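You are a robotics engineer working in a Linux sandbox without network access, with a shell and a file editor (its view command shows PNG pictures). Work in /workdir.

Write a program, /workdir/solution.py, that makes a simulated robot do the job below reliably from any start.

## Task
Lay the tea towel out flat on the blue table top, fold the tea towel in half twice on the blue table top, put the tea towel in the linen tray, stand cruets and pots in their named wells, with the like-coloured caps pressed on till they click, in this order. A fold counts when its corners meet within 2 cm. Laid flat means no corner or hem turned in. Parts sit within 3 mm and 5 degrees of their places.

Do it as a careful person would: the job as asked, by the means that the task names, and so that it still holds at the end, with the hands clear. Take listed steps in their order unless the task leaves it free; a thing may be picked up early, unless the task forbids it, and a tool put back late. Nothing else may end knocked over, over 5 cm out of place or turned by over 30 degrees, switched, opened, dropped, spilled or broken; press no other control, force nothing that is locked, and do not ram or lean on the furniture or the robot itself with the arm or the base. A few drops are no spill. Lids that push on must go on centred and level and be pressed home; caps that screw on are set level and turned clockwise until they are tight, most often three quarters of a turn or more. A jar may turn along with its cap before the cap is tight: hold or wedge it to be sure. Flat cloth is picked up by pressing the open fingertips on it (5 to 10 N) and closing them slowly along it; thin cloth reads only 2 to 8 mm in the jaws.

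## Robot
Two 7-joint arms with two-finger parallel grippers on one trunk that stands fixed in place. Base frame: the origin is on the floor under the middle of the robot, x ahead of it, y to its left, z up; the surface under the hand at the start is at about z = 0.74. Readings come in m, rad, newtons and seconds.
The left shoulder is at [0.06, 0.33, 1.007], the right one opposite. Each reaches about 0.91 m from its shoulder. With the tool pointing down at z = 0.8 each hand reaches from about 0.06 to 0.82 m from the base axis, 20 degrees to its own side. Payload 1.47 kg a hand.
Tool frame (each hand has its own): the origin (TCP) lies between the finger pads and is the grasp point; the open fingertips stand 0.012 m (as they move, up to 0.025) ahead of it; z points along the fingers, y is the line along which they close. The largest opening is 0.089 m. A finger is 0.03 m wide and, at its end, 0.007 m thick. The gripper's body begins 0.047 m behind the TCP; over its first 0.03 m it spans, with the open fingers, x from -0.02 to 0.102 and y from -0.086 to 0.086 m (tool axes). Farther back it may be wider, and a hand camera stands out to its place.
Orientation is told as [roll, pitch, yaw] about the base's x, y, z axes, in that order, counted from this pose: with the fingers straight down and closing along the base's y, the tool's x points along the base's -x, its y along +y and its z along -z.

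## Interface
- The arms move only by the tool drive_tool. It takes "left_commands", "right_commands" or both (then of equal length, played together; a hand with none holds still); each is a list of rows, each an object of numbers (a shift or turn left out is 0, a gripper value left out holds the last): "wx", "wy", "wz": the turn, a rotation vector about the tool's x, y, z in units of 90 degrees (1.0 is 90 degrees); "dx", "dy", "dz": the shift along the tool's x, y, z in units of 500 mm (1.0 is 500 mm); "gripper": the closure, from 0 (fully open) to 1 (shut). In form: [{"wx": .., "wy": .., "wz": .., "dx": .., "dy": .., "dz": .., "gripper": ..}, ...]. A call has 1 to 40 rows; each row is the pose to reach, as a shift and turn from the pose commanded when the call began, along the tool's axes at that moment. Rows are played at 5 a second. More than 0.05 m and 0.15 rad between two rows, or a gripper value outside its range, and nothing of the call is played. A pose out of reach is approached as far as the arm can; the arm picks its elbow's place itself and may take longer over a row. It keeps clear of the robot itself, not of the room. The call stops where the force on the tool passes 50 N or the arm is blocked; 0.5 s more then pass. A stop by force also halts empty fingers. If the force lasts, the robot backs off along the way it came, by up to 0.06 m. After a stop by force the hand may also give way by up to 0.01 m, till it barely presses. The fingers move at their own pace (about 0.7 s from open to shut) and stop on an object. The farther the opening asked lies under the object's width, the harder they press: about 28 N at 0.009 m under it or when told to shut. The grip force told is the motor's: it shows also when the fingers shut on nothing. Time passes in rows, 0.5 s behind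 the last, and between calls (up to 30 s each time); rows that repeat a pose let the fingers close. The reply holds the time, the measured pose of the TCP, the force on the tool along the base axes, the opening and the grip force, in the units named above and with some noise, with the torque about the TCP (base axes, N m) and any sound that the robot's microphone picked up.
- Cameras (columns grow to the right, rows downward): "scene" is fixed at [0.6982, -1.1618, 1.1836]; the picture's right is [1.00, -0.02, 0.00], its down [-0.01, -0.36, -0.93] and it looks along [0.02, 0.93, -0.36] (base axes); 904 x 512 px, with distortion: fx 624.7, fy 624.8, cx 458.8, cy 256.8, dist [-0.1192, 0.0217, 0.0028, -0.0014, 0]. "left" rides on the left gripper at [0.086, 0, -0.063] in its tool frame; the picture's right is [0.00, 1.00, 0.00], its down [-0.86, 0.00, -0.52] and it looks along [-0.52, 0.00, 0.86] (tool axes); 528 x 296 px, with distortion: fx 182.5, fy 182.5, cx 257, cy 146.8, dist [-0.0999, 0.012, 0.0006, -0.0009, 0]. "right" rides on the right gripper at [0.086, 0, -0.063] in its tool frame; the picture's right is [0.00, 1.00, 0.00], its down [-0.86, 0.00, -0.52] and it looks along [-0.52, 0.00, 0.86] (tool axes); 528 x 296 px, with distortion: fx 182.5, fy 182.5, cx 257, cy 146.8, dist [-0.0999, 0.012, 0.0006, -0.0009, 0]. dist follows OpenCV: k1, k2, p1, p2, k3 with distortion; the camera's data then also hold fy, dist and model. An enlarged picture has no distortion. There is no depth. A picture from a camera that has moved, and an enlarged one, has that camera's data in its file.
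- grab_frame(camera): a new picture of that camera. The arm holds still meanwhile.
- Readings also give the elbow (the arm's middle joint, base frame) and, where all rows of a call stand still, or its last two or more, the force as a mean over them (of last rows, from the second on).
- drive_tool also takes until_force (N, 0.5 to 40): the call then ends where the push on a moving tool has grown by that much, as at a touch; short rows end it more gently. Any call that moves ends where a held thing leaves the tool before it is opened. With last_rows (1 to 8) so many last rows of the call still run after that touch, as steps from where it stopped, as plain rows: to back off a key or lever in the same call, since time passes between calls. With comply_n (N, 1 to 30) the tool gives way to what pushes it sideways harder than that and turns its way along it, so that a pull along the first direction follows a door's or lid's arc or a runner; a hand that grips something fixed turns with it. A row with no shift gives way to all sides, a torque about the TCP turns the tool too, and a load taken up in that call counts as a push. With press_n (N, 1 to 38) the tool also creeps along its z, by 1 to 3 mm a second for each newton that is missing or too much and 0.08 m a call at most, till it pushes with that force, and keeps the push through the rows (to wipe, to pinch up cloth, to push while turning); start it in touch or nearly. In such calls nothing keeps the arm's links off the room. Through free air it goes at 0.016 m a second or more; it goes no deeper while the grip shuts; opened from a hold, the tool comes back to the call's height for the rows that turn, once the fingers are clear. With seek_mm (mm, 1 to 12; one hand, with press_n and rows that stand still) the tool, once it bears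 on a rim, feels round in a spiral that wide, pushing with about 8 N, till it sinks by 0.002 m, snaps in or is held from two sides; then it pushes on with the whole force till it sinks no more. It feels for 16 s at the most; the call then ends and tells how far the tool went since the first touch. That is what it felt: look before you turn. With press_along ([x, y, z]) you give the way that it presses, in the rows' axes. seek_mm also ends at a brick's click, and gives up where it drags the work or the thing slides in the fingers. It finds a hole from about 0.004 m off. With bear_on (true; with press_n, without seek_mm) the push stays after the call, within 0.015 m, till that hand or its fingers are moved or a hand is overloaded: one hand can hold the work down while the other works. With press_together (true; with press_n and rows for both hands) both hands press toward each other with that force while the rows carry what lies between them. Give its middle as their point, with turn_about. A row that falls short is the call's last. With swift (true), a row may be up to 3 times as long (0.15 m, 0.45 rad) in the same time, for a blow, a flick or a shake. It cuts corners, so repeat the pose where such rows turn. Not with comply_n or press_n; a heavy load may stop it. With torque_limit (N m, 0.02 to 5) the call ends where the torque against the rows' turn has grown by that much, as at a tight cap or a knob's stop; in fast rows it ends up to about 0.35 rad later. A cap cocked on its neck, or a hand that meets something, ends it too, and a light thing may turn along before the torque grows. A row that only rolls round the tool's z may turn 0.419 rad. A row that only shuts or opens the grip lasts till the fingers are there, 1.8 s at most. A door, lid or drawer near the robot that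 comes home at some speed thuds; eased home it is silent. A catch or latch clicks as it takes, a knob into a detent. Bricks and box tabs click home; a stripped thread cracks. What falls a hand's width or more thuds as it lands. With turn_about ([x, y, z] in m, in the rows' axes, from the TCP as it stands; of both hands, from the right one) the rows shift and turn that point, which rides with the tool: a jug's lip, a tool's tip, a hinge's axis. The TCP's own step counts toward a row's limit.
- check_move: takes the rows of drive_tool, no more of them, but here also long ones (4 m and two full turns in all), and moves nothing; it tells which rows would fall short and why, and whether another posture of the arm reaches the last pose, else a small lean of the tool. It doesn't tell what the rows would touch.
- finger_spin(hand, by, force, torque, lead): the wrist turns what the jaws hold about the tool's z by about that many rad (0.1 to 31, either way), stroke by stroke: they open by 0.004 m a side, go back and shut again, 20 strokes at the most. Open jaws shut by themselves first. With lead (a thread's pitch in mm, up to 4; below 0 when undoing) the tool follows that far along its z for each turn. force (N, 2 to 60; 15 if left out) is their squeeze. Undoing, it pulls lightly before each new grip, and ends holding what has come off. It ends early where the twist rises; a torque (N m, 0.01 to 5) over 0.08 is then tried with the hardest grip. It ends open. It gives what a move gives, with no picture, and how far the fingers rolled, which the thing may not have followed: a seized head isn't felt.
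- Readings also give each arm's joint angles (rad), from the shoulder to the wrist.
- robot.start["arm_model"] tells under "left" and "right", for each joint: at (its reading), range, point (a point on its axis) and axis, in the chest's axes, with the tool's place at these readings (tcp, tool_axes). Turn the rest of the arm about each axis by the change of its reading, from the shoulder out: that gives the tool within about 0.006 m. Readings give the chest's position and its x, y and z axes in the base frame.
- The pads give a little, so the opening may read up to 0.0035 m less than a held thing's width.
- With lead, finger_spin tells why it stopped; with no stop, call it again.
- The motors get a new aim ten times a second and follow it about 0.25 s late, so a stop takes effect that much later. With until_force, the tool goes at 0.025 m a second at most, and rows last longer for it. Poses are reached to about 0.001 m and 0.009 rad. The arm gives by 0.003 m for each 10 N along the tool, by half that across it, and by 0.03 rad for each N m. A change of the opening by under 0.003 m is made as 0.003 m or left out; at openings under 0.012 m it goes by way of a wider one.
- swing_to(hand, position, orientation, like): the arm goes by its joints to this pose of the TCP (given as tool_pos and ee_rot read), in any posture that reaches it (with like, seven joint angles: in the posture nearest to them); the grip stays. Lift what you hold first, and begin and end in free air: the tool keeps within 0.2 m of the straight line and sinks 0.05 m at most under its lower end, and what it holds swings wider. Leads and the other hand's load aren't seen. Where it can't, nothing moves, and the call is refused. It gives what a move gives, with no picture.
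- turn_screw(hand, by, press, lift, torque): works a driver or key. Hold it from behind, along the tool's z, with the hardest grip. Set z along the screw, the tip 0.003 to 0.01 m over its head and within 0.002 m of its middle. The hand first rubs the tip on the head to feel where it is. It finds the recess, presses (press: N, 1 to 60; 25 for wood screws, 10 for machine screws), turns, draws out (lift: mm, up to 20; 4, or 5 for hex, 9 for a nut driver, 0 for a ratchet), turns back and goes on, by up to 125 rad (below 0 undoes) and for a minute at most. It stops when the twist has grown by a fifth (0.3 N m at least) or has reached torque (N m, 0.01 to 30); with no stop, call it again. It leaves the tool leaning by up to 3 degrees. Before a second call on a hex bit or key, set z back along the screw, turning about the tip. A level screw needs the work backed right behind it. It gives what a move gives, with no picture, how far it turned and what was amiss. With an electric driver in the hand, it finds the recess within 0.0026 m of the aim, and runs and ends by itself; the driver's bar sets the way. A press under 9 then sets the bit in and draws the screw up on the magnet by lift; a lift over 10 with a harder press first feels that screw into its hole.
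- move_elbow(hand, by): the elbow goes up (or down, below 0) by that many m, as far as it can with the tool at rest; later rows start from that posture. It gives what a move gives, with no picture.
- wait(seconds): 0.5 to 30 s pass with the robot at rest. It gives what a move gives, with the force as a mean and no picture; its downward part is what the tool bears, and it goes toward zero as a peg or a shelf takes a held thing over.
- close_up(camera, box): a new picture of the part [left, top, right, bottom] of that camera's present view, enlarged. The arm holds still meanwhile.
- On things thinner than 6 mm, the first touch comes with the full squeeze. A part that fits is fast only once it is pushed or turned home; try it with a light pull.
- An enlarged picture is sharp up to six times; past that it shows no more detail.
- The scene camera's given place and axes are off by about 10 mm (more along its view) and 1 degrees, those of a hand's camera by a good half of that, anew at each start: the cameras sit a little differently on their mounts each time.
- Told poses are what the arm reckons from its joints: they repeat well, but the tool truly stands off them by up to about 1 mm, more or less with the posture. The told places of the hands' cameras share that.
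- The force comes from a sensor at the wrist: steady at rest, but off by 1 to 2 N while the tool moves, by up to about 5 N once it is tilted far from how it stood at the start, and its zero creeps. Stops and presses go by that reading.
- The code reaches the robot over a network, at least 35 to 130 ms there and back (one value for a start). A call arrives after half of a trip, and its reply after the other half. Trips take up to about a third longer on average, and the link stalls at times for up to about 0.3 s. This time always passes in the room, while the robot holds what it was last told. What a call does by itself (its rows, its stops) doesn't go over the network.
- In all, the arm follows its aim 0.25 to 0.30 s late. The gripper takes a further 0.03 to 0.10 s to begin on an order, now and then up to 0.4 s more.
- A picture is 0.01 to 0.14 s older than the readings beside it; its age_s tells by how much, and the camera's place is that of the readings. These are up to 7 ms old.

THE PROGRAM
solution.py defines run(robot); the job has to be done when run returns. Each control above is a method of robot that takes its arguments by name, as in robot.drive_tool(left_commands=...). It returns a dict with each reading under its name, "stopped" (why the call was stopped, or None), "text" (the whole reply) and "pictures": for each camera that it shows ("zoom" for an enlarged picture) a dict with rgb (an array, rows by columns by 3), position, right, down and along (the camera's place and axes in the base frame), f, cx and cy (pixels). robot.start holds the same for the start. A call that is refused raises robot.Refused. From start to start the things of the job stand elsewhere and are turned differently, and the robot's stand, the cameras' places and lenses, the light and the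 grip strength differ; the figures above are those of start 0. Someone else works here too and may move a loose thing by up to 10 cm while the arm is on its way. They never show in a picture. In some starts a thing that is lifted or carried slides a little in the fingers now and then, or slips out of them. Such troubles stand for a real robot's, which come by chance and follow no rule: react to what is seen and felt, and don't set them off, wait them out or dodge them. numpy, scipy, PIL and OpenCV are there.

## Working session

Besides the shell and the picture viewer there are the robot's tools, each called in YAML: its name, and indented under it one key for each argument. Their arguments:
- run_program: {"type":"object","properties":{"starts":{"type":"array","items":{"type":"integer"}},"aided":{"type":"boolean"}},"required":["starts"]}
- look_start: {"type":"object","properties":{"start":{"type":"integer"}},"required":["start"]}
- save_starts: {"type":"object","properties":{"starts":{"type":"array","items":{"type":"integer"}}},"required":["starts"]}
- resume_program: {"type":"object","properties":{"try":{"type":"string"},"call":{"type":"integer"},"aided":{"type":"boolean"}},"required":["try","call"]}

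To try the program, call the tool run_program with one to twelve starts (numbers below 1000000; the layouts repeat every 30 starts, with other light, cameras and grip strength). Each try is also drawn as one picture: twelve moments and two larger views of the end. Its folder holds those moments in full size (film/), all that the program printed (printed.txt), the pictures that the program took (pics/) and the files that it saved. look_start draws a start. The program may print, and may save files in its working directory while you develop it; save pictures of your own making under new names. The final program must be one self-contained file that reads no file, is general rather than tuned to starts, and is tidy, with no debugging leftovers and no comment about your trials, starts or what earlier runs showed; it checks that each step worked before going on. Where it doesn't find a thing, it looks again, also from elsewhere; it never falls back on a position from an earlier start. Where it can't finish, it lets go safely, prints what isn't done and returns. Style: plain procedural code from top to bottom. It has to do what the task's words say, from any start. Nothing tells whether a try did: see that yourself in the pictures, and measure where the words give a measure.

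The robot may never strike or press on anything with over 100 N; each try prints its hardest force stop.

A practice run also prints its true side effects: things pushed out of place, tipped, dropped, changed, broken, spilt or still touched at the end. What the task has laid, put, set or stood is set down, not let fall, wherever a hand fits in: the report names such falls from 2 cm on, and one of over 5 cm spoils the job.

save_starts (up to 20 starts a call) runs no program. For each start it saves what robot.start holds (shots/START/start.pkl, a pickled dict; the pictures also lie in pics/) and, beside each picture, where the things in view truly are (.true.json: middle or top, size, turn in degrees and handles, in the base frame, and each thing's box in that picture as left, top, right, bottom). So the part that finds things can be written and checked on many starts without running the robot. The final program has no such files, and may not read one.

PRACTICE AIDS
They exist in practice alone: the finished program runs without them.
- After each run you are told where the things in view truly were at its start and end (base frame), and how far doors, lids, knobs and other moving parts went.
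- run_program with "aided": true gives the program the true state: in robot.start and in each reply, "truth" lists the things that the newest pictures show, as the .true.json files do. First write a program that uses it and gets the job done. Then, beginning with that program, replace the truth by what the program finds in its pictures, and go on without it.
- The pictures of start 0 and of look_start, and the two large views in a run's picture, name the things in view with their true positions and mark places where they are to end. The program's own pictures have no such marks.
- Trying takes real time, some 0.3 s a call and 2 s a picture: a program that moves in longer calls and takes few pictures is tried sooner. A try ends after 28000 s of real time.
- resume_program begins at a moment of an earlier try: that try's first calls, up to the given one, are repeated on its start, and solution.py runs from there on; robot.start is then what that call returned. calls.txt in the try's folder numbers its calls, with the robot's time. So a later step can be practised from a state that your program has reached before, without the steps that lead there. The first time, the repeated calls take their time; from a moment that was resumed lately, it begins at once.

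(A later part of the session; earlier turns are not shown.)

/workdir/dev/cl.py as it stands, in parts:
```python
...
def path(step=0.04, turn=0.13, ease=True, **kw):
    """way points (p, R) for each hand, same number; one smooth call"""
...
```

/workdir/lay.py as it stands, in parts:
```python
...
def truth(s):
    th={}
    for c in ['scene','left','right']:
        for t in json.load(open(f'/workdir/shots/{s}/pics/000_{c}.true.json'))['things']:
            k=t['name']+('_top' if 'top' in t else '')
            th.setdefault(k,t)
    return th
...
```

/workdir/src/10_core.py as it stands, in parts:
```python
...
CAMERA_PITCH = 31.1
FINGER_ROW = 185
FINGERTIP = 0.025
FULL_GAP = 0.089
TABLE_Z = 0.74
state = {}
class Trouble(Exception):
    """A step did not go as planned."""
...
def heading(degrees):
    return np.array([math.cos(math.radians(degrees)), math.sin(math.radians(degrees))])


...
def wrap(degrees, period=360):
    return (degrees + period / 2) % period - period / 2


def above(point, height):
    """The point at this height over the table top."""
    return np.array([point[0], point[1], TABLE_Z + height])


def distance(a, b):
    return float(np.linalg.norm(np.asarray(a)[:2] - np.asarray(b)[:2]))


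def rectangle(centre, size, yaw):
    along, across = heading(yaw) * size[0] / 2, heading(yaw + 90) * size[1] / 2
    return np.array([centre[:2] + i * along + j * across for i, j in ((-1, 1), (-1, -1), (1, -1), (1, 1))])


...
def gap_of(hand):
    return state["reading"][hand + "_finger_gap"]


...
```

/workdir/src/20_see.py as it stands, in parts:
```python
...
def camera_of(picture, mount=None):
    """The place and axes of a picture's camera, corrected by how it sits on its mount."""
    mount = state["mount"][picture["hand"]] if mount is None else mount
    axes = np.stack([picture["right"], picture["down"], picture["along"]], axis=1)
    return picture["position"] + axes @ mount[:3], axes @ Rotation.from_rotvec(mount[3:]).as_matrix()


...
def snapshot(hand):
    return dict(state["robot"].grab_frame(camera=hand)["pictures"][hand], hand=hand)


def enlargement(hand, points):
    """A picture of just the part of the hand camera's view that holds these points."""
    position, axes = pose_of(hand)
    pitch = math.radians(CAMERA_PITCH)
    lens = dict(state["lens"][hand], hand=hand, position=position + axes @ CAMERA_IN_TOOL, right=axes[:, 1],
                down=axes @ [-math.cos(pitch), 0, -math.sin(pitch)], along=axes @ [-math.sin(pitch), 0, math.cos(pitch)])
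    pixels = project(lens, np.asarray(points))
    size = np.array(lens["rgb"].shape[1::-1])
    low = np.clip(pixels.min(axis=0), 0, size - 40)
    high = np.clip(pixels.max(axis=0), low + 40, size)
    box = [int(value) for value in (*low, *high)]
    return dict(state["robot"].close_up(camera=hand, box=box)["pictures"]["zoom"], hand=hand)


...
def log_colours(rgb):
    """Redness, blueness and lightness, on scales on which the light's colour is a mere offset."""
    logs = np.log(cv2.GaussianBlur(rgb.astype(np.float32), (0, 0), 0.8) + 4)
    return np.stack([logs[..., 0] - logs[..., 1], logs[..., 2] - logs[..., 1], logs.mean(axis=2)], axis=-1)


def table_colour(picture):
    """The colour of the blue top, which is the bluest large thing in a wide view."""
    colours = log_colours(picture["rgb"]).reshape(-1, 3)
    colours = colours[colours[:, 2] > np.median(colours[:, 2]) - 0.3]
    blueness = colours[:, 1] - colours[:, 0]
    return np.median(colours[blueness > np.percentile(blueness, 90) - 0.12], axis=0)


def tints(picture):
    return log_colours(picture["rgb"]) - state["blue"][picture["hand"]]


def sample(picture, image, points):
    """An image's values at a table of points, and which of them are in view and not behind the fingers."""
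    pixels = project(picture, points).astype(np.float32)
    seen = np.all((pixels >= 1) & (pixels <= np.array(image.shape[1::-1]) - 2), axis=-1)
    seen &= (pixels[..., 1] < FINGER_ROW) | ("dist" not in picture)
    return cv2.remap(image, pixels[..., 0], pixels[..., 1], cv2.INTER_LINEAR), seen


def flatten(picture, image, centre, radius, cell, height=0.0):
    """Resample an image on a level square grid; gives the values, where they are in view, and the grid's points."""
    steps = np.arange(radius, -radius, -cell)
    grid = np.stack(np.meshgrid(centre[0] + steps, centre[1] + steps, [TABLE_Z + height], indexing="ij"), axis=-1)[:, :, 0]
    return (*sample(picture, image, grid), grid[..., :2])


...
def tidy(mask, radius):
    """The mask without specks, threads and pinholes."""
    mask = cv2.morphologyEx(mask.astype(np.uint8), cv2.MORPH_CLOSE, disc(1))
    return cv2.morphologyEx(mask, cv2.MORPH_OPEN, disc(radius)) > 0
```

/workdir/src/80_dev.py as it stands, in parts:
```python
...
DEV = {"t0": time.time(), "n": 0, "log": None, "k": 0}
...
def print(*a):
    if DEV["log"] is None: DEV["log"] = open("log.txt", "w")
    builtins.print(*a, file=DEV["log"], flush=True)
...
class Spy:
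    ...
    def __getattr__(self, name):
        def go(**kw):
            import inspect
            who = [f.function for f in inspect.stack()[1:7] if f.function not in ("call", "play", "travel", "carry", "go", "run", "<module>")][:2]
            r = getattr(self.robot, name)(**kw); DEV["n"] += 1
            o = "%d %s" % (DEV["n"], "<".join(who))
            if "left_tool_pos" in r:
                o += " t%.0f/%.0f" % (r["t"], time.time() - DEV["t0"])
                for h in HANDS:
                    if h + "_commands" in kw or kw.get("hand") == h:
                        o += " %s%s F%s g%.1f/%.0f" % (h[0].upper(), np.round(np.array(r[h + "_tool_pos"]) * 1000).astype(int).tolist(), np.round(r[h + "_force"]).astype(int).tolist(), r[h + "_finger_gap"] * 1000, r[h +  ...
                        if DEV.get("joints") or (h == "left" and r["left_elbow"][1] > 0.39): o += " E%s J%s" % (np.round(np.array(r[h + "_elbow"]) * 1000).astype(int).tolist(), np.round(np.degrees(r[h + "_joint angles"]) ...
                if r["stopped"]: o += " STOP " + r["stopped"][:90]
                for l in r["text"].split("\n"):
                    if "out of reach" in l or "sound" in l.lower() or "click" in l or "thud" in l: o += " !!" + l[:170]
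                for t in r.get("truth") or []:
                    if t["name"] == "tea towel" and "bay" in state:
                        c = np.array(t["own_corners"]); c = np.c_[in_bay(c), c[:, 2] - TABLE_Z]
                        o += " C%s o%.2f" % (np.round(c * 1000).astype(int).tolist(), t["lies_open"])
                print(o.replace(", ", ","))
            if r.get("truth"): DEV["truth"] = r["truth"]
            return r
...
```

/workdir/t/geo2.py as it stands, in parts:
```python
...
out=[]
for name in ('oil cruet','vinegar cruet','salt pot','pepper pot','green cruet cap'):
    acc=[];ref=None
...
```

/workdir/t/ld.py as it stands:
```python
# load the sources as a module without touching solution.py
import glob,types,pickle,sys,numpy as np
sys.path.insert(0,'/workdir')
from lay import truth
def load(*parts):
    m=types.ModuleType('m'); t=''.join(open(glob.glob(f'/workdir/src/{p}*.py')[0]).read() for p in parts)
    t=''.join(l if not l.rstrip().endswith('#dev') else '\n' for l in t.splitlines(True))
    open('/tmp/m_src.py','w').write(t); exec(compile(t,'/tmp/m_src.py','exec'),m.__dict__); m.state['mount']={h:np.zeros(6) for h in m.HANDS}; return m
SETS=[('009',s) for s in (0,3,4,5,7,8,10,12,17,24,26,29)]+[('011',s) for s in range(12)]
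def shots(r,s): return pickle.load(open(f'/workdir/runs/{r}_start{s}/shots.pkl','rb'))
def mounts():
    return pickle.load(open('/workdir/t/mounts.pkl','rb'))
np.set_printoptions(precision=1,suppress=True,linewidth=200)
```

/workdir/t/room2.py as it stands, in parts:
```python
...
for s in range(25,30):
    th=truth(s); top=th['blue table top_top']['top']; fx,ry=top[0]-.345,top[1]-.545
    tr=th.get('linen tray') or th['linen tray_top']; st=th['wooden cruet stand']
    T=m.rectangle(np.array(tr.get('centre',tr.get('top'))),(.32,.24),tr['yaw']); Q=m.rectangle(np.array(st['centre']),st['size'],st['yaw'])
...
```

```bash
cd /workdir && mv src/30_cal.py dev/sift_cal.py && sed -i '/cdist/d' src/10_core.py && python3 - <<'E'
p='/workdir/src/20_see.py'; t=open(p).read()
t=t.replace('''    seen &= (pixels[..., 1] < FINGER_ROW) | ("dist" not in picture)
''','''    sideways, down = np.moveaxis((pixels - [picture["cx"], picture["cy"]]) / picture["f"], -1, 0)
    seen &= (down < 0.21) | ((down < 0.65) & (np.abs(sideways) < 4 * picture["gap"] - 0.02))
''')
t=t.replace('''["pictures"][hand], hand=hand)''','''["pictures"][hand], hand=hand, gap=gap_of(hand))''')
t=t.replace('''["pictures"]["zoom"], hand=hand)''','''["pictures"]["zoom"], hand=hand, gap=gap_of(hand))''')
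open(p,'w').write(t)
p='/workdir/src/10_core.py'; t=open(p).read()
t=t.replace("FINGER_ROW = 185\n",""); open(p,'w').write(t)
p='/workdir/t/ld.py'; t=open(p).read()
t=t.replace("def shots(r,s): return pickle.load(open(f'/workdir/runs/{r}_start{s}/shots.pkl','rb'))","def shots(r,s): return [dict({'gap':.089},**p) for p in pickle.load(open(f'/workdir/runs/{r}_start{s}/shots.pkl','rb'))]"); open(p,'w').write(t)
E
cat > src/30_find.py <<'E'
# ---------------------------------------------------------------- finding things

CRUET = dict(radius=0.021, height=0.102, shoulder=0.07, grip=0.05, rims=((0.102, 0.0053), (0.102, 0.0075), (0.07, 0.021)))
POT = dict(radius=0.018, height=0.06, shoulder=0.05, grip=0.031, rims=((0.06, 0.012), (0.05, 0.018)))
CAP = dict(radius=0.0135, height=0.02, shoulder=0.02, grip=0.004, rims=((0.02, 0.0133),))
SHAPE = {"oil cruet": CRUET, "vinegar cruet": CRUET, "salt pot": POT, "pepper pot": POT, "green cap": CAP, "purple cap": CAP}
COLOUR = {"oil cruet": "green", "vinegar cruet": "purple", "salt pot": "cream", "pepper pot": "dark",
          "green cap": "green", "purple cap": "purple"}
TRAY_SIZE, TRAY_HEIGHT = (0.32, 0.24), 0.05
STAND_SIZE, STAND_HEIGHT = (0.132, 0.14), 0.024
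WELL_COLUMN, WELL_ROWS, LABEL_ROWS = 0.033, (0.04, -0.03), (0.008, -0.059)


def ramp(values, low, high):
    return np.clip((values - low) / (high - low), 0, 1)


def likeness(picture, colour):
    """How well each pixel fits a named colour, from 0 to 1."""
    red, blue, light = np.moveaxis(tints(picture), -1, 0)
    hue, chroma = np.degrees(np.arctan2(blue, red)), np.hypot(red, blue)
    green = ramp(chroma, 0.15, 0.3) * ramp(np.abs(hue + 100), 36, 26)
    purple = ramp(chroma, 0.14, 0.26) * ramp(np.abs(hue - 35), 45, 32)
    if colour == "dark":
        around = cv2.resize(ndimage.percentile_filter(light[::8, ::8], 65, size=13), light.shape[::-1])
        return ramp(around - light, 0.25, 0.75) * (1 - green) * (1 - purple) * ramp(red, 0.7, 0.5)
    if colour == "cream":
        return ramp(chroma, 0.2, 0.3) * ramp(chroma, 0.68, 0.58) * ramp(np.abs(hue + 57), 22, 14) * ramp(light, -0.95, -0.7)
    if colour == "wood":
        return ramp(chroma, 0.4, 0.55) * ramp(np.abs(hue + 51), 26, 18)
    if colour == "blue":
        return ramp(red - blue, 0.3, 0.18) * ramp(chroma, 0.28, 0.2) * ramp(light, -1.2, -0.9)
    return green if colour == "green" else purple


def mean_seen(samples, enough=0.5):
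    """The mean, for each row of sampled points, over the views that show enough of the row."""
    total = weight = 0
    for values, seen in samples:
        counts = seen.mean(axis=-1) >= enough
        total = total + counts * (values * seen).sum(axis=-1) / np.maximum(seen.sum(axis=-1), 1)
        weight = weight + counts
    return total / np.maximum(weight, 1)


def plan_view(pictures, colour, height, cell=0.004):
    """Where at this height all the views that show a place see the colour; gives the map and its grid."""
    views = [flatten(picture, likeness(picture, colour), (0.62, 0), 0.75, cell, height) for picture in pictures]
    least = np.min([np.where(seen, values, 2) for values, seen, _ in views], axis=0)
    return (least > 0.5) & (least < 2), views[0][2]


def find_table(pictures):
    """The near right corner and the far left corner of the blue top."""
    views = [flatten(picture, likeness(picture, "blue"), (0.62, 0), 0.75, 0.004) for picture in pictures]
    blue = mean_seen([(values[..., None], seen[..., None]) for values, seen, _ in views]) > 0.5
    labels = ndimage.label(tidy(blue, 4))[0]
    blue, grid = labels == 1 + np.argmax(np.bincount(labels.ravel())[1:]), views[0][2]
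    x, y = np.where(blue, grid[..., 0], np.nan), np.where(blue, grid[..., 1], np.nan)
    x, y = x[:, blue.sum(axis=0) > 40], y[blue.sum(axis=1) > 40]
    return (np.percentile([np.nanmin(x, axis=0)], 30) - 0.002, np.percentile(np.nanmin(y, axis=1), 30) - 0.002), \
           (np.percentile([np.nanmax(x, axis=0)], 70), np.percentile(np.nanmax(y, axis=1), 70))


def on_table(points, margin):
    low, high = np.array(state["table"])
    return np.all((points[..., :2] > low + margin) & (points[..., :2] < high - margin), axis=-1)


def local(points, place):
    """Points in the axes of a place, which is (centre, yaw)."""
    return (np.asarray(points)[..., :2] - place[0]) @ np.stack([heading(place[1]), heading(place[1] + 90)], axis=1)


def spot(place, along, across, height=0.0):
    return above(place[0] + along * heading(place[1]) + across * heading(place[1] + 90), height)


def clear_of(points, place, size):
    """How far points lie outside a rectangle."""
    beyond = np.abs(local(points, place)) - np.array(size) / 2
    return np.linalg.norm(np.maximum(beyond, 0), axis=-1) + np.minimum(beyond.max(axis=-1), 0)


def find_wooden(pictures, size, height):
    """The place of the wooden rectangle of this size, or None."""
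    wood, grid = plan_view(pictures, "wood", height)
    labels, count = ndimage.label(tidy(wood & on_table(grid, 0.004), 2))
    best = (0.035, None)
    for label in range(1, count + 1):
        centre, sides, yaw = cv2.minAreaRect((1000 * grid[labels == label]).astype(np.float32))
        for turn, found in ((0, sides), (90, sides[::-1])):
            misfit = np.abs(np.array(found) / 1000 + 0.004 - size).max()
            best = min(best, (misfit, (np.array(centre) / 1000, wrap(yaw + turn, 180))), key=lambda entry: entry[0])
    return best[1]


def refine(score, start, reach, step):
    """The best parameters on ever finer grids round `start`, and their score."""
    best, reach, step = np.array(start, float), np.array(reach, float), np.array(step, float)
    for _ in range(3):
        trials = best + np.array(list(itertools.product(*[np.arange(-r, r + s / 2, s) for r, s in zip(reach, step)])))
        scores = score(trials)
        best, reach, step = trials[np.argmax(scores)], step, step / 3
    return best, scores.max()


def contrast(picture, image, inner, outer):
    """How sharply the image changes between pairs of points, as a mean over each row of pairs."""
    (one, seen), (two, _) = sample(picture, image, inner), sample(picture, image, outer)
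    return mean_seen([(np.sqrt(np.linalg.norm(one - two, axis=-1)), seen)], 0.2)


def fit_stand(picture, place):
    """The stand's exact place, by where its outline parts wood from table."""
    colours, camera = cv2.GaussianBlur(tints(picture)[..., :2], (0, 0), 1.0), camera_of(picture)[0]
    inner, outer = [], []
    for normal in np.array([(1, 0), (0, 1), (-1, 0), (0, -1)]):
        middle = normal * STAND_SIZE / 2
        height = 0.0 if (local(camera, place) - middle) @ normal > 0 else STAND_HEIGHT
        for share in np.linspace(-0.058, 0.058, 14):
            inner.append([*(middle + share * normal[::-1] - 0.0009 * normal), TABLE_Z + height])
            outer.append([*(middle + share * normal[::-1] + 0.0009 * normal), TABLE_Z + height])

    def placed(points, trials):
        turns = Rotation.from_euler("z", trials[:, 2:], degrees=True).as_matrix()
        return np.einsum("tij,pj->tpi", turns, points) + (trials * [1, 1, 0])[:, None]

    best, score = refine(lambda trials: contrast(picture, colours, placed(inner, trials), placed(outer, trials)),
                         [*place[0], place[1]], [0.012, 0.012, 8], [0.0015, 0.0015, 1.6])
    return (best[:2], best[2]), score


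def read_labels(picture, place):
    """Turn the stand's place till its labels lie under its wells; tell the wells apart by the length of their names."""
    light = log_colours(picture["rgb"])[..., 2]

    def lettering(turned, column, row):
        patch = [[spot(turned, column + x, row + y, STAND_HEIGHT) for x in np.arange(-0.026, 0.0261, 0.001)]
                 for y in np.arange(-0.004, 0.0041, 0.001)]
        return (sample(picture, light, np.array(patch))[0] > wood + 0.4).any(axis=0).mean()

    top, seen, grid = flatten(picture, light, place[0], 0.06, 0.002, STAND_HEIGHT)
    wood = np.percentile(top[seen & (clear_of(grid, place, STAND_SIZE) < 0)], 65)
    readings = []
    for turn in (0, 90, 180, 270):
        turned = (place[0], wrap(place[1] + turn))
        readings.append((np.array([[lettering(turned, side * WELL_COLUMN, row) for side in (-1, 1)] for row in LABEL_ROWS]), turned))
    lengths, place = max(readings, key=lambda reading: reading[0].min() + reading[0].mean())
    if lengths.min() < 0.2:
        raise Trouble("the names on the stand cannot be read")
    wells = {}
    for row, pair, names in zip(WELL_ROWS, lengths, (("oil cruet", "vinegar cruet"), ("salt pot", "pepper pot"))):
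        wells.update({name: (WELL_COLUMN * (2 * side - 1), row) for name, side in zip(names, np.argsort(pair))})
    return place, wells


def upright_fit(pictures, name, places, floor=0.0):
    """How well a thing of this shape and colour, standing at each of these places, explains the pictures."""
    shape, samples = SHAPE[name], []
    radius, heights = shape["radius"], floor + shape["shoulder"] * np.array([0.2, 0.5, 0.8, 1.0])
    for picture in pictures:
        camera, image = camera_of(picture)[0], likeness(picture, COLOUR[name]).astype(np.float32)
        away = places - camera[:2]
        away /= np.linalg.norm(away, axis=1, keepdims=True) + 1e-9
        aside = away[:, ::-1] * [1, -1]

        def values(offsets):
            points = [np.column_stack([places + a * away + b * aside, np.full(len(places), TABLE_Z + z)]) for a, b, z in offsets]
            return sample(picture, image, np.stack(points, axis=1))

        inside, seen = values([(0, side * 0.65 * radius, z) for z in heights for side in (-1, 0, 1)]
                              + [(-0.65 * radius, 0, heights[0]), (0.65 * radius, 0, heights[-1]), (0, 0, floor + 0.9 * shape["height"])])
        wide = radius + 0.007
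        outside = values([(0, side * wide, z) for z in heights[1:] for side in (-1, 1)]
                         + [(-wide, 0, floor), (wide, 0, floor + shape["height"])] * 2)[0]
        samples.append((inside - outside.mean(axis=1, keepdims=True), seen))
    return mean_seen(samples, 0.7)


def find_upright(pictures, name, near=None, reach=0.0):
    """Where on the open table, or within reach of a point, a thing stands; None if it is not seen there."""
    steps = np.arange(-0.75, 0.75, 0.005) if near is None else np.arange(-reach, reach + 0.001, 0.003)
    places = np.stack(np.meshgrid(steps, steps), axis=-1).reshape(-1, 2) + ((0.62, 0) if near is None else near[:2])
    places = places[on_table(places, 0.0) & (clear_of(places, state["tray"], TRAY_SIZE) > 0)
                    & (clear_of(places, state["stand"], STAND_SIZE) > 0.005)]
    if near is None:
        places = places[np.abs(places[:, 0] - 0.6) < 0.34]
    if len(places):
        scores = upright_fit(pictures, name, places)
        DEV["score"] = scores  #dev
        if scores.max() > 0.4:
            return places[np.argmax(scores)]
    return None


def fit_rims(picture, rims, place, floor=0.0, reach=0.012):
    """The exact place of a round thing, by its circular edges, and how sharp they are there."""
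    colours, spokes = log_colours(picture["rgb"]), np.array([heading(angle) for angle in range(0, 360, 10)])
    inner, outer = [np.array([above((radius + offset) * spoke, floor + height) for height, radius in rims for spoke in spokes])
                    for offset in (-0.0007, 0.0007)]

    def score(trials):
        shifts = np.column_stack([trials, np.zeros(len(trials))])[:, None]
        return contrast(picture, colours, inner + shifts, outer + shifts)

    return refine(score, place, [reach, reach], [0.0009, 0.0009])


E
cat > t/find1.py <<'E'
import sys; sys.path.insert(0,'/workdir/t')
from ld import *
import time
m=load(10,20,30); S=m.state
for r,s in SETS:
    sh=shots(r,s); th=truth(s); t0=time.time()
    P=[p for p in sh if p['tag'] in('cal0','cal2')]
    S['blue']={p['hand']:m.table_colour(p) for p in P if p['tag']=='cal0'}
    S['table']=m.find_table(P); top=np.array(th.get('blue table top_top',{'top':[.73,-.1]})['top'][:2])
    o='%s %2d table %s'%(r,s,np.round((np.array(S['table'])-[top-[.345,.545],top+[.345,.545]]).ravel()*1000).astype(int))
    for k,name,size,h in (('tray','linen tray_top',m.TRAY_SIZE,.05),('stand','wooden cruet stand',m.STAND_SIZE,.024)):
        S[k]=m.find_wooden(P,size,h); t=th[name]; c=np.array(t.get('top',t.get('centre'))[:2])
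        o+=' %s %s'%(k,'NONE' if S[k] is None else '%.0f/%.0f'%(m.distance(S[k][0],c)*1000,m.wrap(S[k][1]-t['yaw'],90)))
        if S[k] is None: S[k]=(c,t['yaw'])
    for name in m.SHAPE:
        c=np.array(th[name.replace(' cap',' cruet cap')]['centre'][:2]); f=m.find_upright(P,name)
        G=np.stack(np.meshgrid(np.arange(.26,.94,.005),np.arange(-.64,.3,.005)),-1).reshape(-1,2); G=G[m.on_table(G,0)&(m.clear_of(G,S['stand'],m.STAND_SIZE)>.005)&(m.clear_of(G,S['tray'],m.TRAY_SIZE)>0)]
        sc=m.upright_fit(P,name,G); far=np.linalg.norm(G-c,axis=1)>.035
        o+=' | %s %s %.0f/%.0f'%(name[:3],'NONE' if f is None else '%.0f'%(m.distance(f,c)*1000),sc[~far].max()*100,sc[far].max()*100)
    print(o,'%.0fs'%(time.time()-t0))
E
python3 t/find1.py
```

```text
009  0 table [  -1   -1 -249  -13] tray 5/-5 stand 8/1 | oil 4 90/48 | vin 2 91/35 | sal 3 91/38 | pep 10 72/42 | gre 174 63/64 | pur 244 60/62 5s
009  3 table [ -13   -3 -261   10] tray NONE stand NONE | oil 5 99/32 | vin 10 98/36 | sal 4 58/40 | pep 9 89/45 | gre 4 88/59 | pur 73 67/67 5s
009  4 table [   1    3 -199 -215] tray NONE stand NONE | oil 16 75/49 | vin 15 76/61 | sal 5 66/49 | pep 10 70/32 | gre 6 59/58 | pur 6 51/51 5s
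009  5 table [ -3   3 -95  -5] tray 7/-1 stand 7/0 | oil 7 96/35 | vin 8 100/43 | sal 6 88/37 | pep 6 87/43 | gre 7 80/66 | pur 79 79/79 5s
009  7 table [   1   -5 -307 -281] tray NONE stand 13/1 | oil 9 93/30 | vin 4 91/35 | sal 11 82/45 | pep 7 81/48 | gre 8 78/64 | pur 2 76/67 3s
009  8 table [  -9   -3 -150   13] tray 8/0 stand 18/1 | oil 6 92/51 | vin 7 87/34 | sal 11 85/47 | pep 10 92/49 | gre 2 70/54 | pur 1 74/57 4s
009 10 table [  -9   -1 -261 -381] tray NONE stand NONE | oil 6 73/30 | vin 3 74/22 | sal 7 54/37 | pep 3 63/61 | gre 6 63/56 | pur 236 61/63 3s
009 12 table [   1   -1 -215   -9] tray 22/0 stand NONE | oil 4 100/58 | vin 10 96/32 | sal 527 52/53 | pep 15 86/46 | gre 8 90/65 | pur 10 90/68 4s
009 17 table [  -9  -13 -265    7] tray 8/-2 stand NONE | oil 6 96/29 | vin 6 96/29 | sal 7 92/42 | pep 3 92/56 | gre 8 90/59 | pur 2 86/58 3s
009 24 table [   3   45 -265   41] tray 24/0 stand NONE | oil 11 77/31 | vin 9 79/25 | sal 8 85/48 | pep 12 79/64 | gre 6 58/50 | pur 10 67/56 4s
009 26 table [  -1   -9 -149   -5] tray 4/-1 stand NONE | oil 6 92/36 | vin 1 70/31 | sal 4 78/61 | pep 6 58/45 | gre 349 47/60 | pur 138 31/69 4s
009 29 table [  -3   -1 -215    7] tray 11/-1 stand 16/2 | oil 5 80/35 | vin 7 74/45 | sal 2 88/40 | pep 7 70/36 | gre 1 95/56 | pur 1 94/55 4s
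011  0 table [  -5   -1 -121   -5] tray 11/0 stand 7/1 | oil 4 92/40 | vin 2 88/23 | sal 3 91/53 | pep 10 76/57 | gre 174 57/74 | pur 254 61/62 5s
011  1 table [ -13    3 -125    3] tray 11/2 stand 5/-0 | oil 11 73/31 | vin 12 68/34 | sal 8 50/39 | pep 1 80/48 | gre 5 46/36 | pur 13 57/39 5s
011  2 table [ -3 -11 -71 -11] tray 12/-0 stand 4/-1 | oil 7 93/34 | vin 3 87/39 | sal 5 86/32 | pep 10 82/46 | gre 11 91/62 | pur 4 80/67 5s
011  3 table [ -13   -3 -124   25] tray 12/-0 stand 5/-0 | oil 5 99/31 | vin 10 98/34 | sal 7 63/37 | pep 9 92/43 | gre 4 92/57 | pur 11 76/66 5s
011  4 table [ -3  -1 -75 -17] tray 3/0 stand NONE | oil 10 77/37 | vin 30 66/58 | sal 6 66/51 | pep 10 61/36 | gre 11 60/55 | pur 1 54/53 5s
011  5 table [-3 -1  9 -5] tray 9/-2 stand 6/0 | oil 11 98/49 | vin 13 83/43 | sal 7 88/56 | pep 6 90/53 | gre 7 80/74 | pur 10 98/80 5s
011  6 table [ -9  -7 -29   1] tray 2/-1 stand 5/-2 | oil 7 98/33 | vin 3 93/47 | sal 6 93/59 | pep 4 89/49 | gre 6 100/64 | pur 3 79/61 5s
011  7 table [   1   -5 -179 -126] tray NONE stand 12/1 | oil 8 97/34 | vin 11 79/36 | sal 8 81/49 | pep 14 80/33 | gre 8 85/66 | pur 2 78/71 3s
011  8 table [ -9  -3 -29  13] tray 7/0 stand 12/1 | oil 8 83/41 | vin 7 85/32 | sal 11 88/67 | pep 10 95/49 | gre 6 59/57 | pur 196 75/76 5s
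011  9 table [  -5    3 -117    3] tray 1/0 stand 11/0 | oil 8 93/41 | vin 13 92/59 | sal 8 88/53 | pep 10 94/41 | gre 3 85/77 | pur 10 77/68 4s
011 10 table [  -9   -5 -125   -5] tray 9/-1 stand 11/-2 | oil 5 65/36 | vin 7 72/25 | sal 4 60/33 | pep 8 65/31 | gre 155 54/64 | pur 236 61/63 4s
011 11 table [  -5   -3 -121   -7] tray 5/0 stand NONE | oil 3 90/38 | vin 2 95/29 | sal 6 89/52 | pep 6 97/42 | gre 7 95/74 | pur 4 66/63 4s
```

```bash
cd /workdir && cat > t/find2.py <<'E'
import sys; sys.path.insert(0,'/workdir/t')
from ld import *
import cv2
m=load(10,20,30); S=m.state; rows=[]
for r,s,h in (('011',7,'left'),('011',4,'right'),('011',11,'right'),('009',10,'right'),('009',4,'left'),('009',26,'right')):
    P=[p for p in shots(r,s) if p['tag'] in('cal0','cal2') and p['hand']==h]
    S['blue']={h:m.table_colour(P[0])}; print(r,s,h,np.round(S['blue'][h]*100),np.round(m.table_colour(P[1])*100))
    p=P[0]; L=lambda c:m.likeness(p,c)
    rows.append(np.hstack([p['rgb'][:210,:,::-1],(255*np.stack([L('blue'),L('cream'),L('wood')],-1)[:210]).astype(np.uint8),(255*np.stack([L('dark'),L('green'),L('purple')],-1)[:210]).astype(np.uint8)]))
cv2.imwrite('v.png',np.vstack(rows))
E
python3 t/find2.py
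```

```text
011 7 left [-14.  15. 446.] [-13.  14. 462.]
011 4 right [-18.  11. 484.] [-18.  11. 487.]
011 11 right [-12.  12. 473.] [-12.  12. 472.]
009 10 right [ -6.   2. 464.] [ -7.   2. 461.]
009 4 left [-15.  11. 488.] [-15.  10. 477.]
009 26 right [-12.   6. 471.] [-12.   7. 470.]
```

View /workdir/v.png

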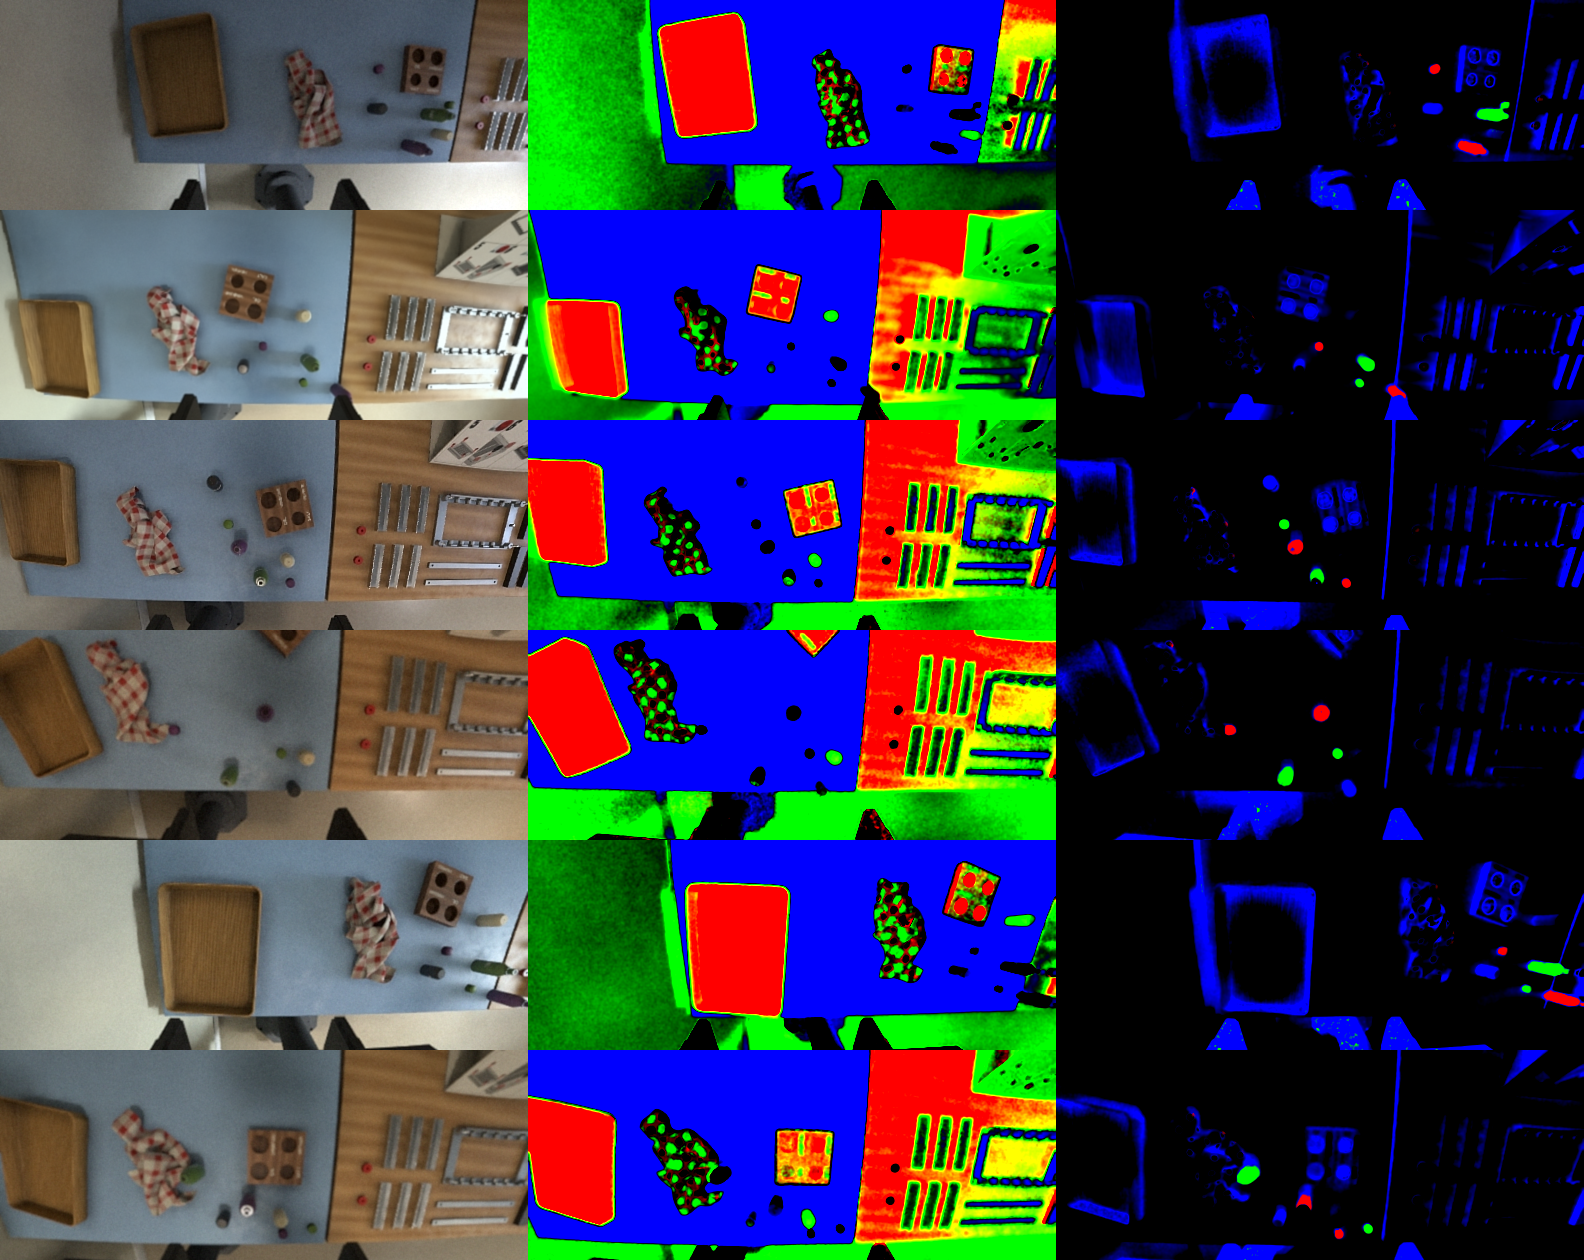

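```bash
cd /workdir && python3 - <<'E'
p='/workdir/src/30_find.py'; t=open(p).read()
a=t.index('def plan_view'); b=t.index('def on_table')
t=t[:a]+'''def find_table(pictures):
    """The near right and the far left corner of the blue top."""
    views = [flatten(picture, likeness(picture, "blue"), (0.62, -0.3), 0.5, 0.003) for picture in pictures]
    labels = ndimage.label(tidy(mean_seen([(blue[..., None], seen[..., None]) for blue, seen, _ in views]) > 0.5, 5))[0]
    blue, grid = labels == 1 + np.argmax(np.bincount(labels.ravel())[1:]), views[0][2]
    fronts = np.where(blue, grid[..., 0], 9).min(axis=0)[blue.sum(axis=0) > 50]
    rights = np.where(blue, grid[..., 1], 9).min(axis=1)[blue.sum(axis=1) > 50]
    corner = np.array([np.percentile(fronts, 35), np.percentile(rights, 35)])
    return corner, corner + TABLE_SIZE


'''+t[b:]
a=t.index('def find_wooden'); b=t.index('def refine')
t=t[:a]+t[b:]
a=t.index('def contrast')
t=t[:a]+'''def placed(points, trials):
    """A model's points at each of many places (x, y, yaw)."""
    turns = Rotation.from_euler("z", trials[:, 2:], degrees=True).as_matrix()
    return np.einsum("tij,pj->tpi", turns, points) + (trials * [1, 1, 0])[:, None]


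def find_wooden(pictures, size, height, chroma):
    """The place of the wooden rectangle of this size and depth of colour, or None."""
    images = [likeness(picture, "wood") * ramp(np.linalg.norm(tints(picture)[..., :2], axis=-1), chroma - 0.06, chroma + 0.06)
              for picture in pictures]
    shares = np.linspace(-1, 1, 7)
    border = np.array([(a, b) for a in shares for b in shares if max(abs(a), abs(b)) == 1])
    inner, outer = [np.array([above(point, height) for point in border * (np.array(size) / 2 + margin)]) for margin in (-0.008, 0.01)]
    inner = np.concatenate([inner, inner[::2] * [0.5, 0.5, 1]])

    def score(trials):
        insides, outsides = [[sample(picture, image, placed(points, trials)) for picture, image in zip(pictures, images)]
                             for points in (inner, outer)]
        return mean_seen(insides, 0.8) - mean_seen(outsides)

    _, _, grid = flatten(pictures[0], images[0], (0.62, 0), 0.7, 0.016)
    grid = grid[on_table(grid, min(size) / 2 - 0.02)]
    wooden = np.max([np.prod(sample(picture, image, np.array([[above(point, height) for point in grid]])), axis=0)[0]
                     for picture, image in zip(pictures, images)], axis=0)
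    trials = np.array([(*point, yaw) for point in grid[wooden > 0.5] for yaw in range(-90, 90, 15)])
    if len(trials) == 0:
        return None
    best, fit = refine(score, trials[np.argmax(score(trials))], [0.016, 0.016, 15], [0.004, 0.004, 3])
    DEV["score"] = fit  #dev
    return (best[:2], best[2]) if fit > 0.6 else None


'''+t[a:]
t=t.replace('''    def placed(points, trials):
        turns = Rotation.from_euler("z", trials[:, 2:], degrees=True).as_matrix()
        return np.einsum("tij,pj->tpi", turns, points) + (trials * [1, 1, 0])[:, None]

''','')
t=t.replace('return ramp(chroma, 0.4, 0.55) * ramp(np.abs(hue + 51), 26, 18)','return ramp(np.abs(hue + 50), 24, 16)')
t=t.replace('TRAY_SIZE, TRAY_HEIGHT','TABLE_SIZE = (0.69, 1.09)\nTRAY_SIZE, TRAY_HEIGHT')
t=t.replace('''            return sample(picture, image, np.stack(points, axis=1))
''','''            points = np.stack(points, axis=1)
            found, seen = sample(picture, image, points)
            return found, seen & ~behind_others(camera, points, name)
''')
t=t.replace('''def upright_fit(''','''def behind_others(camera, points, name):
    """Which points line up, for a camera, with a taller thing whose place is known."""
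    hidden = np.zeros(points.shape[:-1], bool)
    for other, place in state["things"].items():
        shape = SHAPE[other]
        if shape["height"] > SHAPE[name]["height"]:
            for height in np.linspace(0, shape["height"], 6):
                crossing = camera + (points - camera) * (camera[2] - TABLE_Z - height) / (camera[2] - points[..., 2:])
                hidden |= np.linalg.norm(crossing[..., :2] - place, axis=-1) < shape["radius"] * (1.15 if height < 0.09 else 0.7)
    return hidden


def upright_fit(''')
t=t.replace('''    if near is None:
        places = places[np.abs(places[:, 0] - 0.6) < 0.34]
''','''    tinted = [np.prod(sample(picture, likeness(picture, COLOUR[name]), np.array([[above(place, 0.01) for place in places]])), axis=0)
              for picture in pictures]
''') if 0 else t
open(p,'w').write(t)
p='/workdir/t/find1.py'; t=open(p).read()
t=t.replace("S['table']=m.find_table(P)","PL,P=[[p for p in P if p['hand']==h] for h in m.HANDS]; S['things']={}; S['table']=m.find_table(P)").replace("m.find_wooden(P,size,h)","m.find_wooden(PL if k=='tray' else P,size,h,.5 if k=='tray' else .3)")
t=t.replace(".ravel()*1000",".ravel()[:2]*1000").replace("far=np.linalg.norm(G-c,axis=1)>.035","far=np.linalg.norm(G-c,axis=1)>.035; S['things'][name]=c if f is None else f")
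open(p,'w').write(t)
E
python3 t/find1.py
```

```text
009  0 table [-9  0] tray 13/-1 stand 603/-35 | oil 4 99/44 | vin 2 97/40 | sal 5 99/62 | pep 7 91/60 | gre 5 99/1 | pur 9 99/16 16s
009  3 table [-6 -5] tray 9/-1 stand 654/-27 | oil 7 100/37 | vin 4 99/47 | sal 4 83/52 | pep 9 89/60 | gre 9 100/0 | pur 7 100/9 16s
009  4 table [-4  3] tray 8/-1 stand 8/0 | oil 9 97/36 | vin 6 94/55 | sal 10 100/53 | pep 10 87/37 | gre 6 100/0 | pur 6 95/6 17s
009  5 table [6 5] tray 10/-1 stand 6/1 | oil 7 96/53 | vin 8 100/43 | sal 9 99/51 | pep 8 87/46 | gre 8 100/1 | pur 10 95/23 15s
009  7 table [ 4 -1] tray 47/-1 stand 4/3 | oil 9 99/41 | vin 9 93/47 | sal 11 96/52 | pep 14 91/51 | gre 8 100/0 | pur 12 100/18 9s
009  8 table [ 1 -3] tray 12/2 stand 785/-18 | oil 4 100/60 | vin 0 96/35 | sal 4 99/43 | pep 10 92/62 | gre 2 100/0 | pur 1 100/13 12s
009 10 table [ 3 -1] tray 4/-1 stand NONE | oil 9 98/43 | vin 3 90/32 | sal 4 100/41 | pep 14 98/58 | gre 4 99/5 | pur 9 95/13 10s
009 12 table [5 0] tray 5/1 stand 790/-13 | oil 4 100/60 | vin 7 98/40 | sal 4 83/69 | pep 20 89/49 | gre 3 100/0 | pur 6 99/9 11s
009 17 table [-3 -9] tray 4/1 stand 693/-36 | oil 6 97/29 | vin 9 96/50 | sal 5 97/40 | pep 8 95/34 | gre 5 98/0 | pur 9 97/6 11s
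009 24 table [ 9 47] tray 33/-0 stand 678/-19 | oil 11 100/48 | vin 14 96/32 | sal 7 98/52 | pep 15 94/46 | gre 11 100/0 | pur 10 96/13 11s
009 26 table [ 16 -10] tray 19/-0 stand 4/2 | oil 4 100/35 | vin 11 80/36 | sal 3 87/50 | pep 13 83/82 | gre 6 94/0 | pur 4 96/7 12s
009 29 table [5 0] tray 5/0 stand 30/1 | oil 10 100/45 | vin 7 94/60 | sal 4 97/60 | pep 7 86/55 | gre 1 98/0 | pur 5 100/21 12s
011  0 table [-9 -3] tray 8/-0 stand 12/0 | oil 4 98/55 | vin 8 96/45 | sal 5 99/45 | pep 2 86/43 | gre 5 98/0 | pur 9 100/13 12s
011  1 table [-18   5] tray 12/0 stand 19/-0 | oil 12 91/39 | vin 12 90/54 | sal 16 100/44 | pep 17 98/57 | gre 14 98/0 | pur 13 98/12 11s
011  2 table [-1 -8] tray 51/0 stand 4/2 | oil 3 100/46 | vin 3 99/51 | sal 5 99/45 | pep 16 75/37 | gre 4 100/0 | pur 4 100/17 11s
011  3 table [-6 -2] tray 9/0 stand 6/-5 | oil 5 98/38 | vin 4 99/47 | sal 9 74/41 | pep 9 91/57 | gre 9 100/0 | pur 7 99/11 10s
011  4 table [-1  0] tray 7/0 stand 9/0 | oil 6 95/38 | vin 21 64/60 | sal 10 95/46 | pep 10 79/44 | gre 6 97/0 | pur 1 96/5 11s
011  5 table [6 5] tray 7/-2 stand 10/-0 | oil 11 98/49 | vin 13 83/43 | sal 9 96/53 | pep 9 93/39 | gre 8 98/0 | pur 10 98/21 11s
011  6 table [-8 -3] tray 13/-0 stand 6/0 | oil 7 100/33 | vin 2 99/61 | sal 6 97/35 | pep 4 100/47 | gre 6 100/0 | pur 3 100/11 11s
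011  7 table [ 4 -1] tray 27/0 stand 6/-1 | oil 11 99/45 | vin 14 77/53 | sal 11 97/52 | pep 14 91/34 | gre 8 97/0 | pur 12 100/31 9s
011  8 table [ 0 -3] tray 6/-0 stand 8/-0 | oil 4 100/50 | vin 5 99/34 | sal 4 96/41 | pep 10 95/55 | gre 2 100/0 | pur 1 100/9 12s
011  9 table [0 9] tray 3/1 stand 11/0 | oil 8 90/59 | vin 13 99/65 | sal 12 93/58 | pep 10 92/38 | gre 8 97/0 | pur 10 93/17 11s
011 10 table [ 0 -4] tray 4/-1 stand 7/-1 | oil 9 94/54 | vin 9 92/32 | sal 4 98/51 | pep 13 97/58 | gre 4 96/2 | pur 11 93/13 10s
011 11 table [-9 -2] tray 9/0 stand 5/1 | oil 6 88/53 | vin 3 96/44 | sal 7 99/50 | pep 6 97/44 | gre 7 100/0 | pur 4 99/18 11s
```

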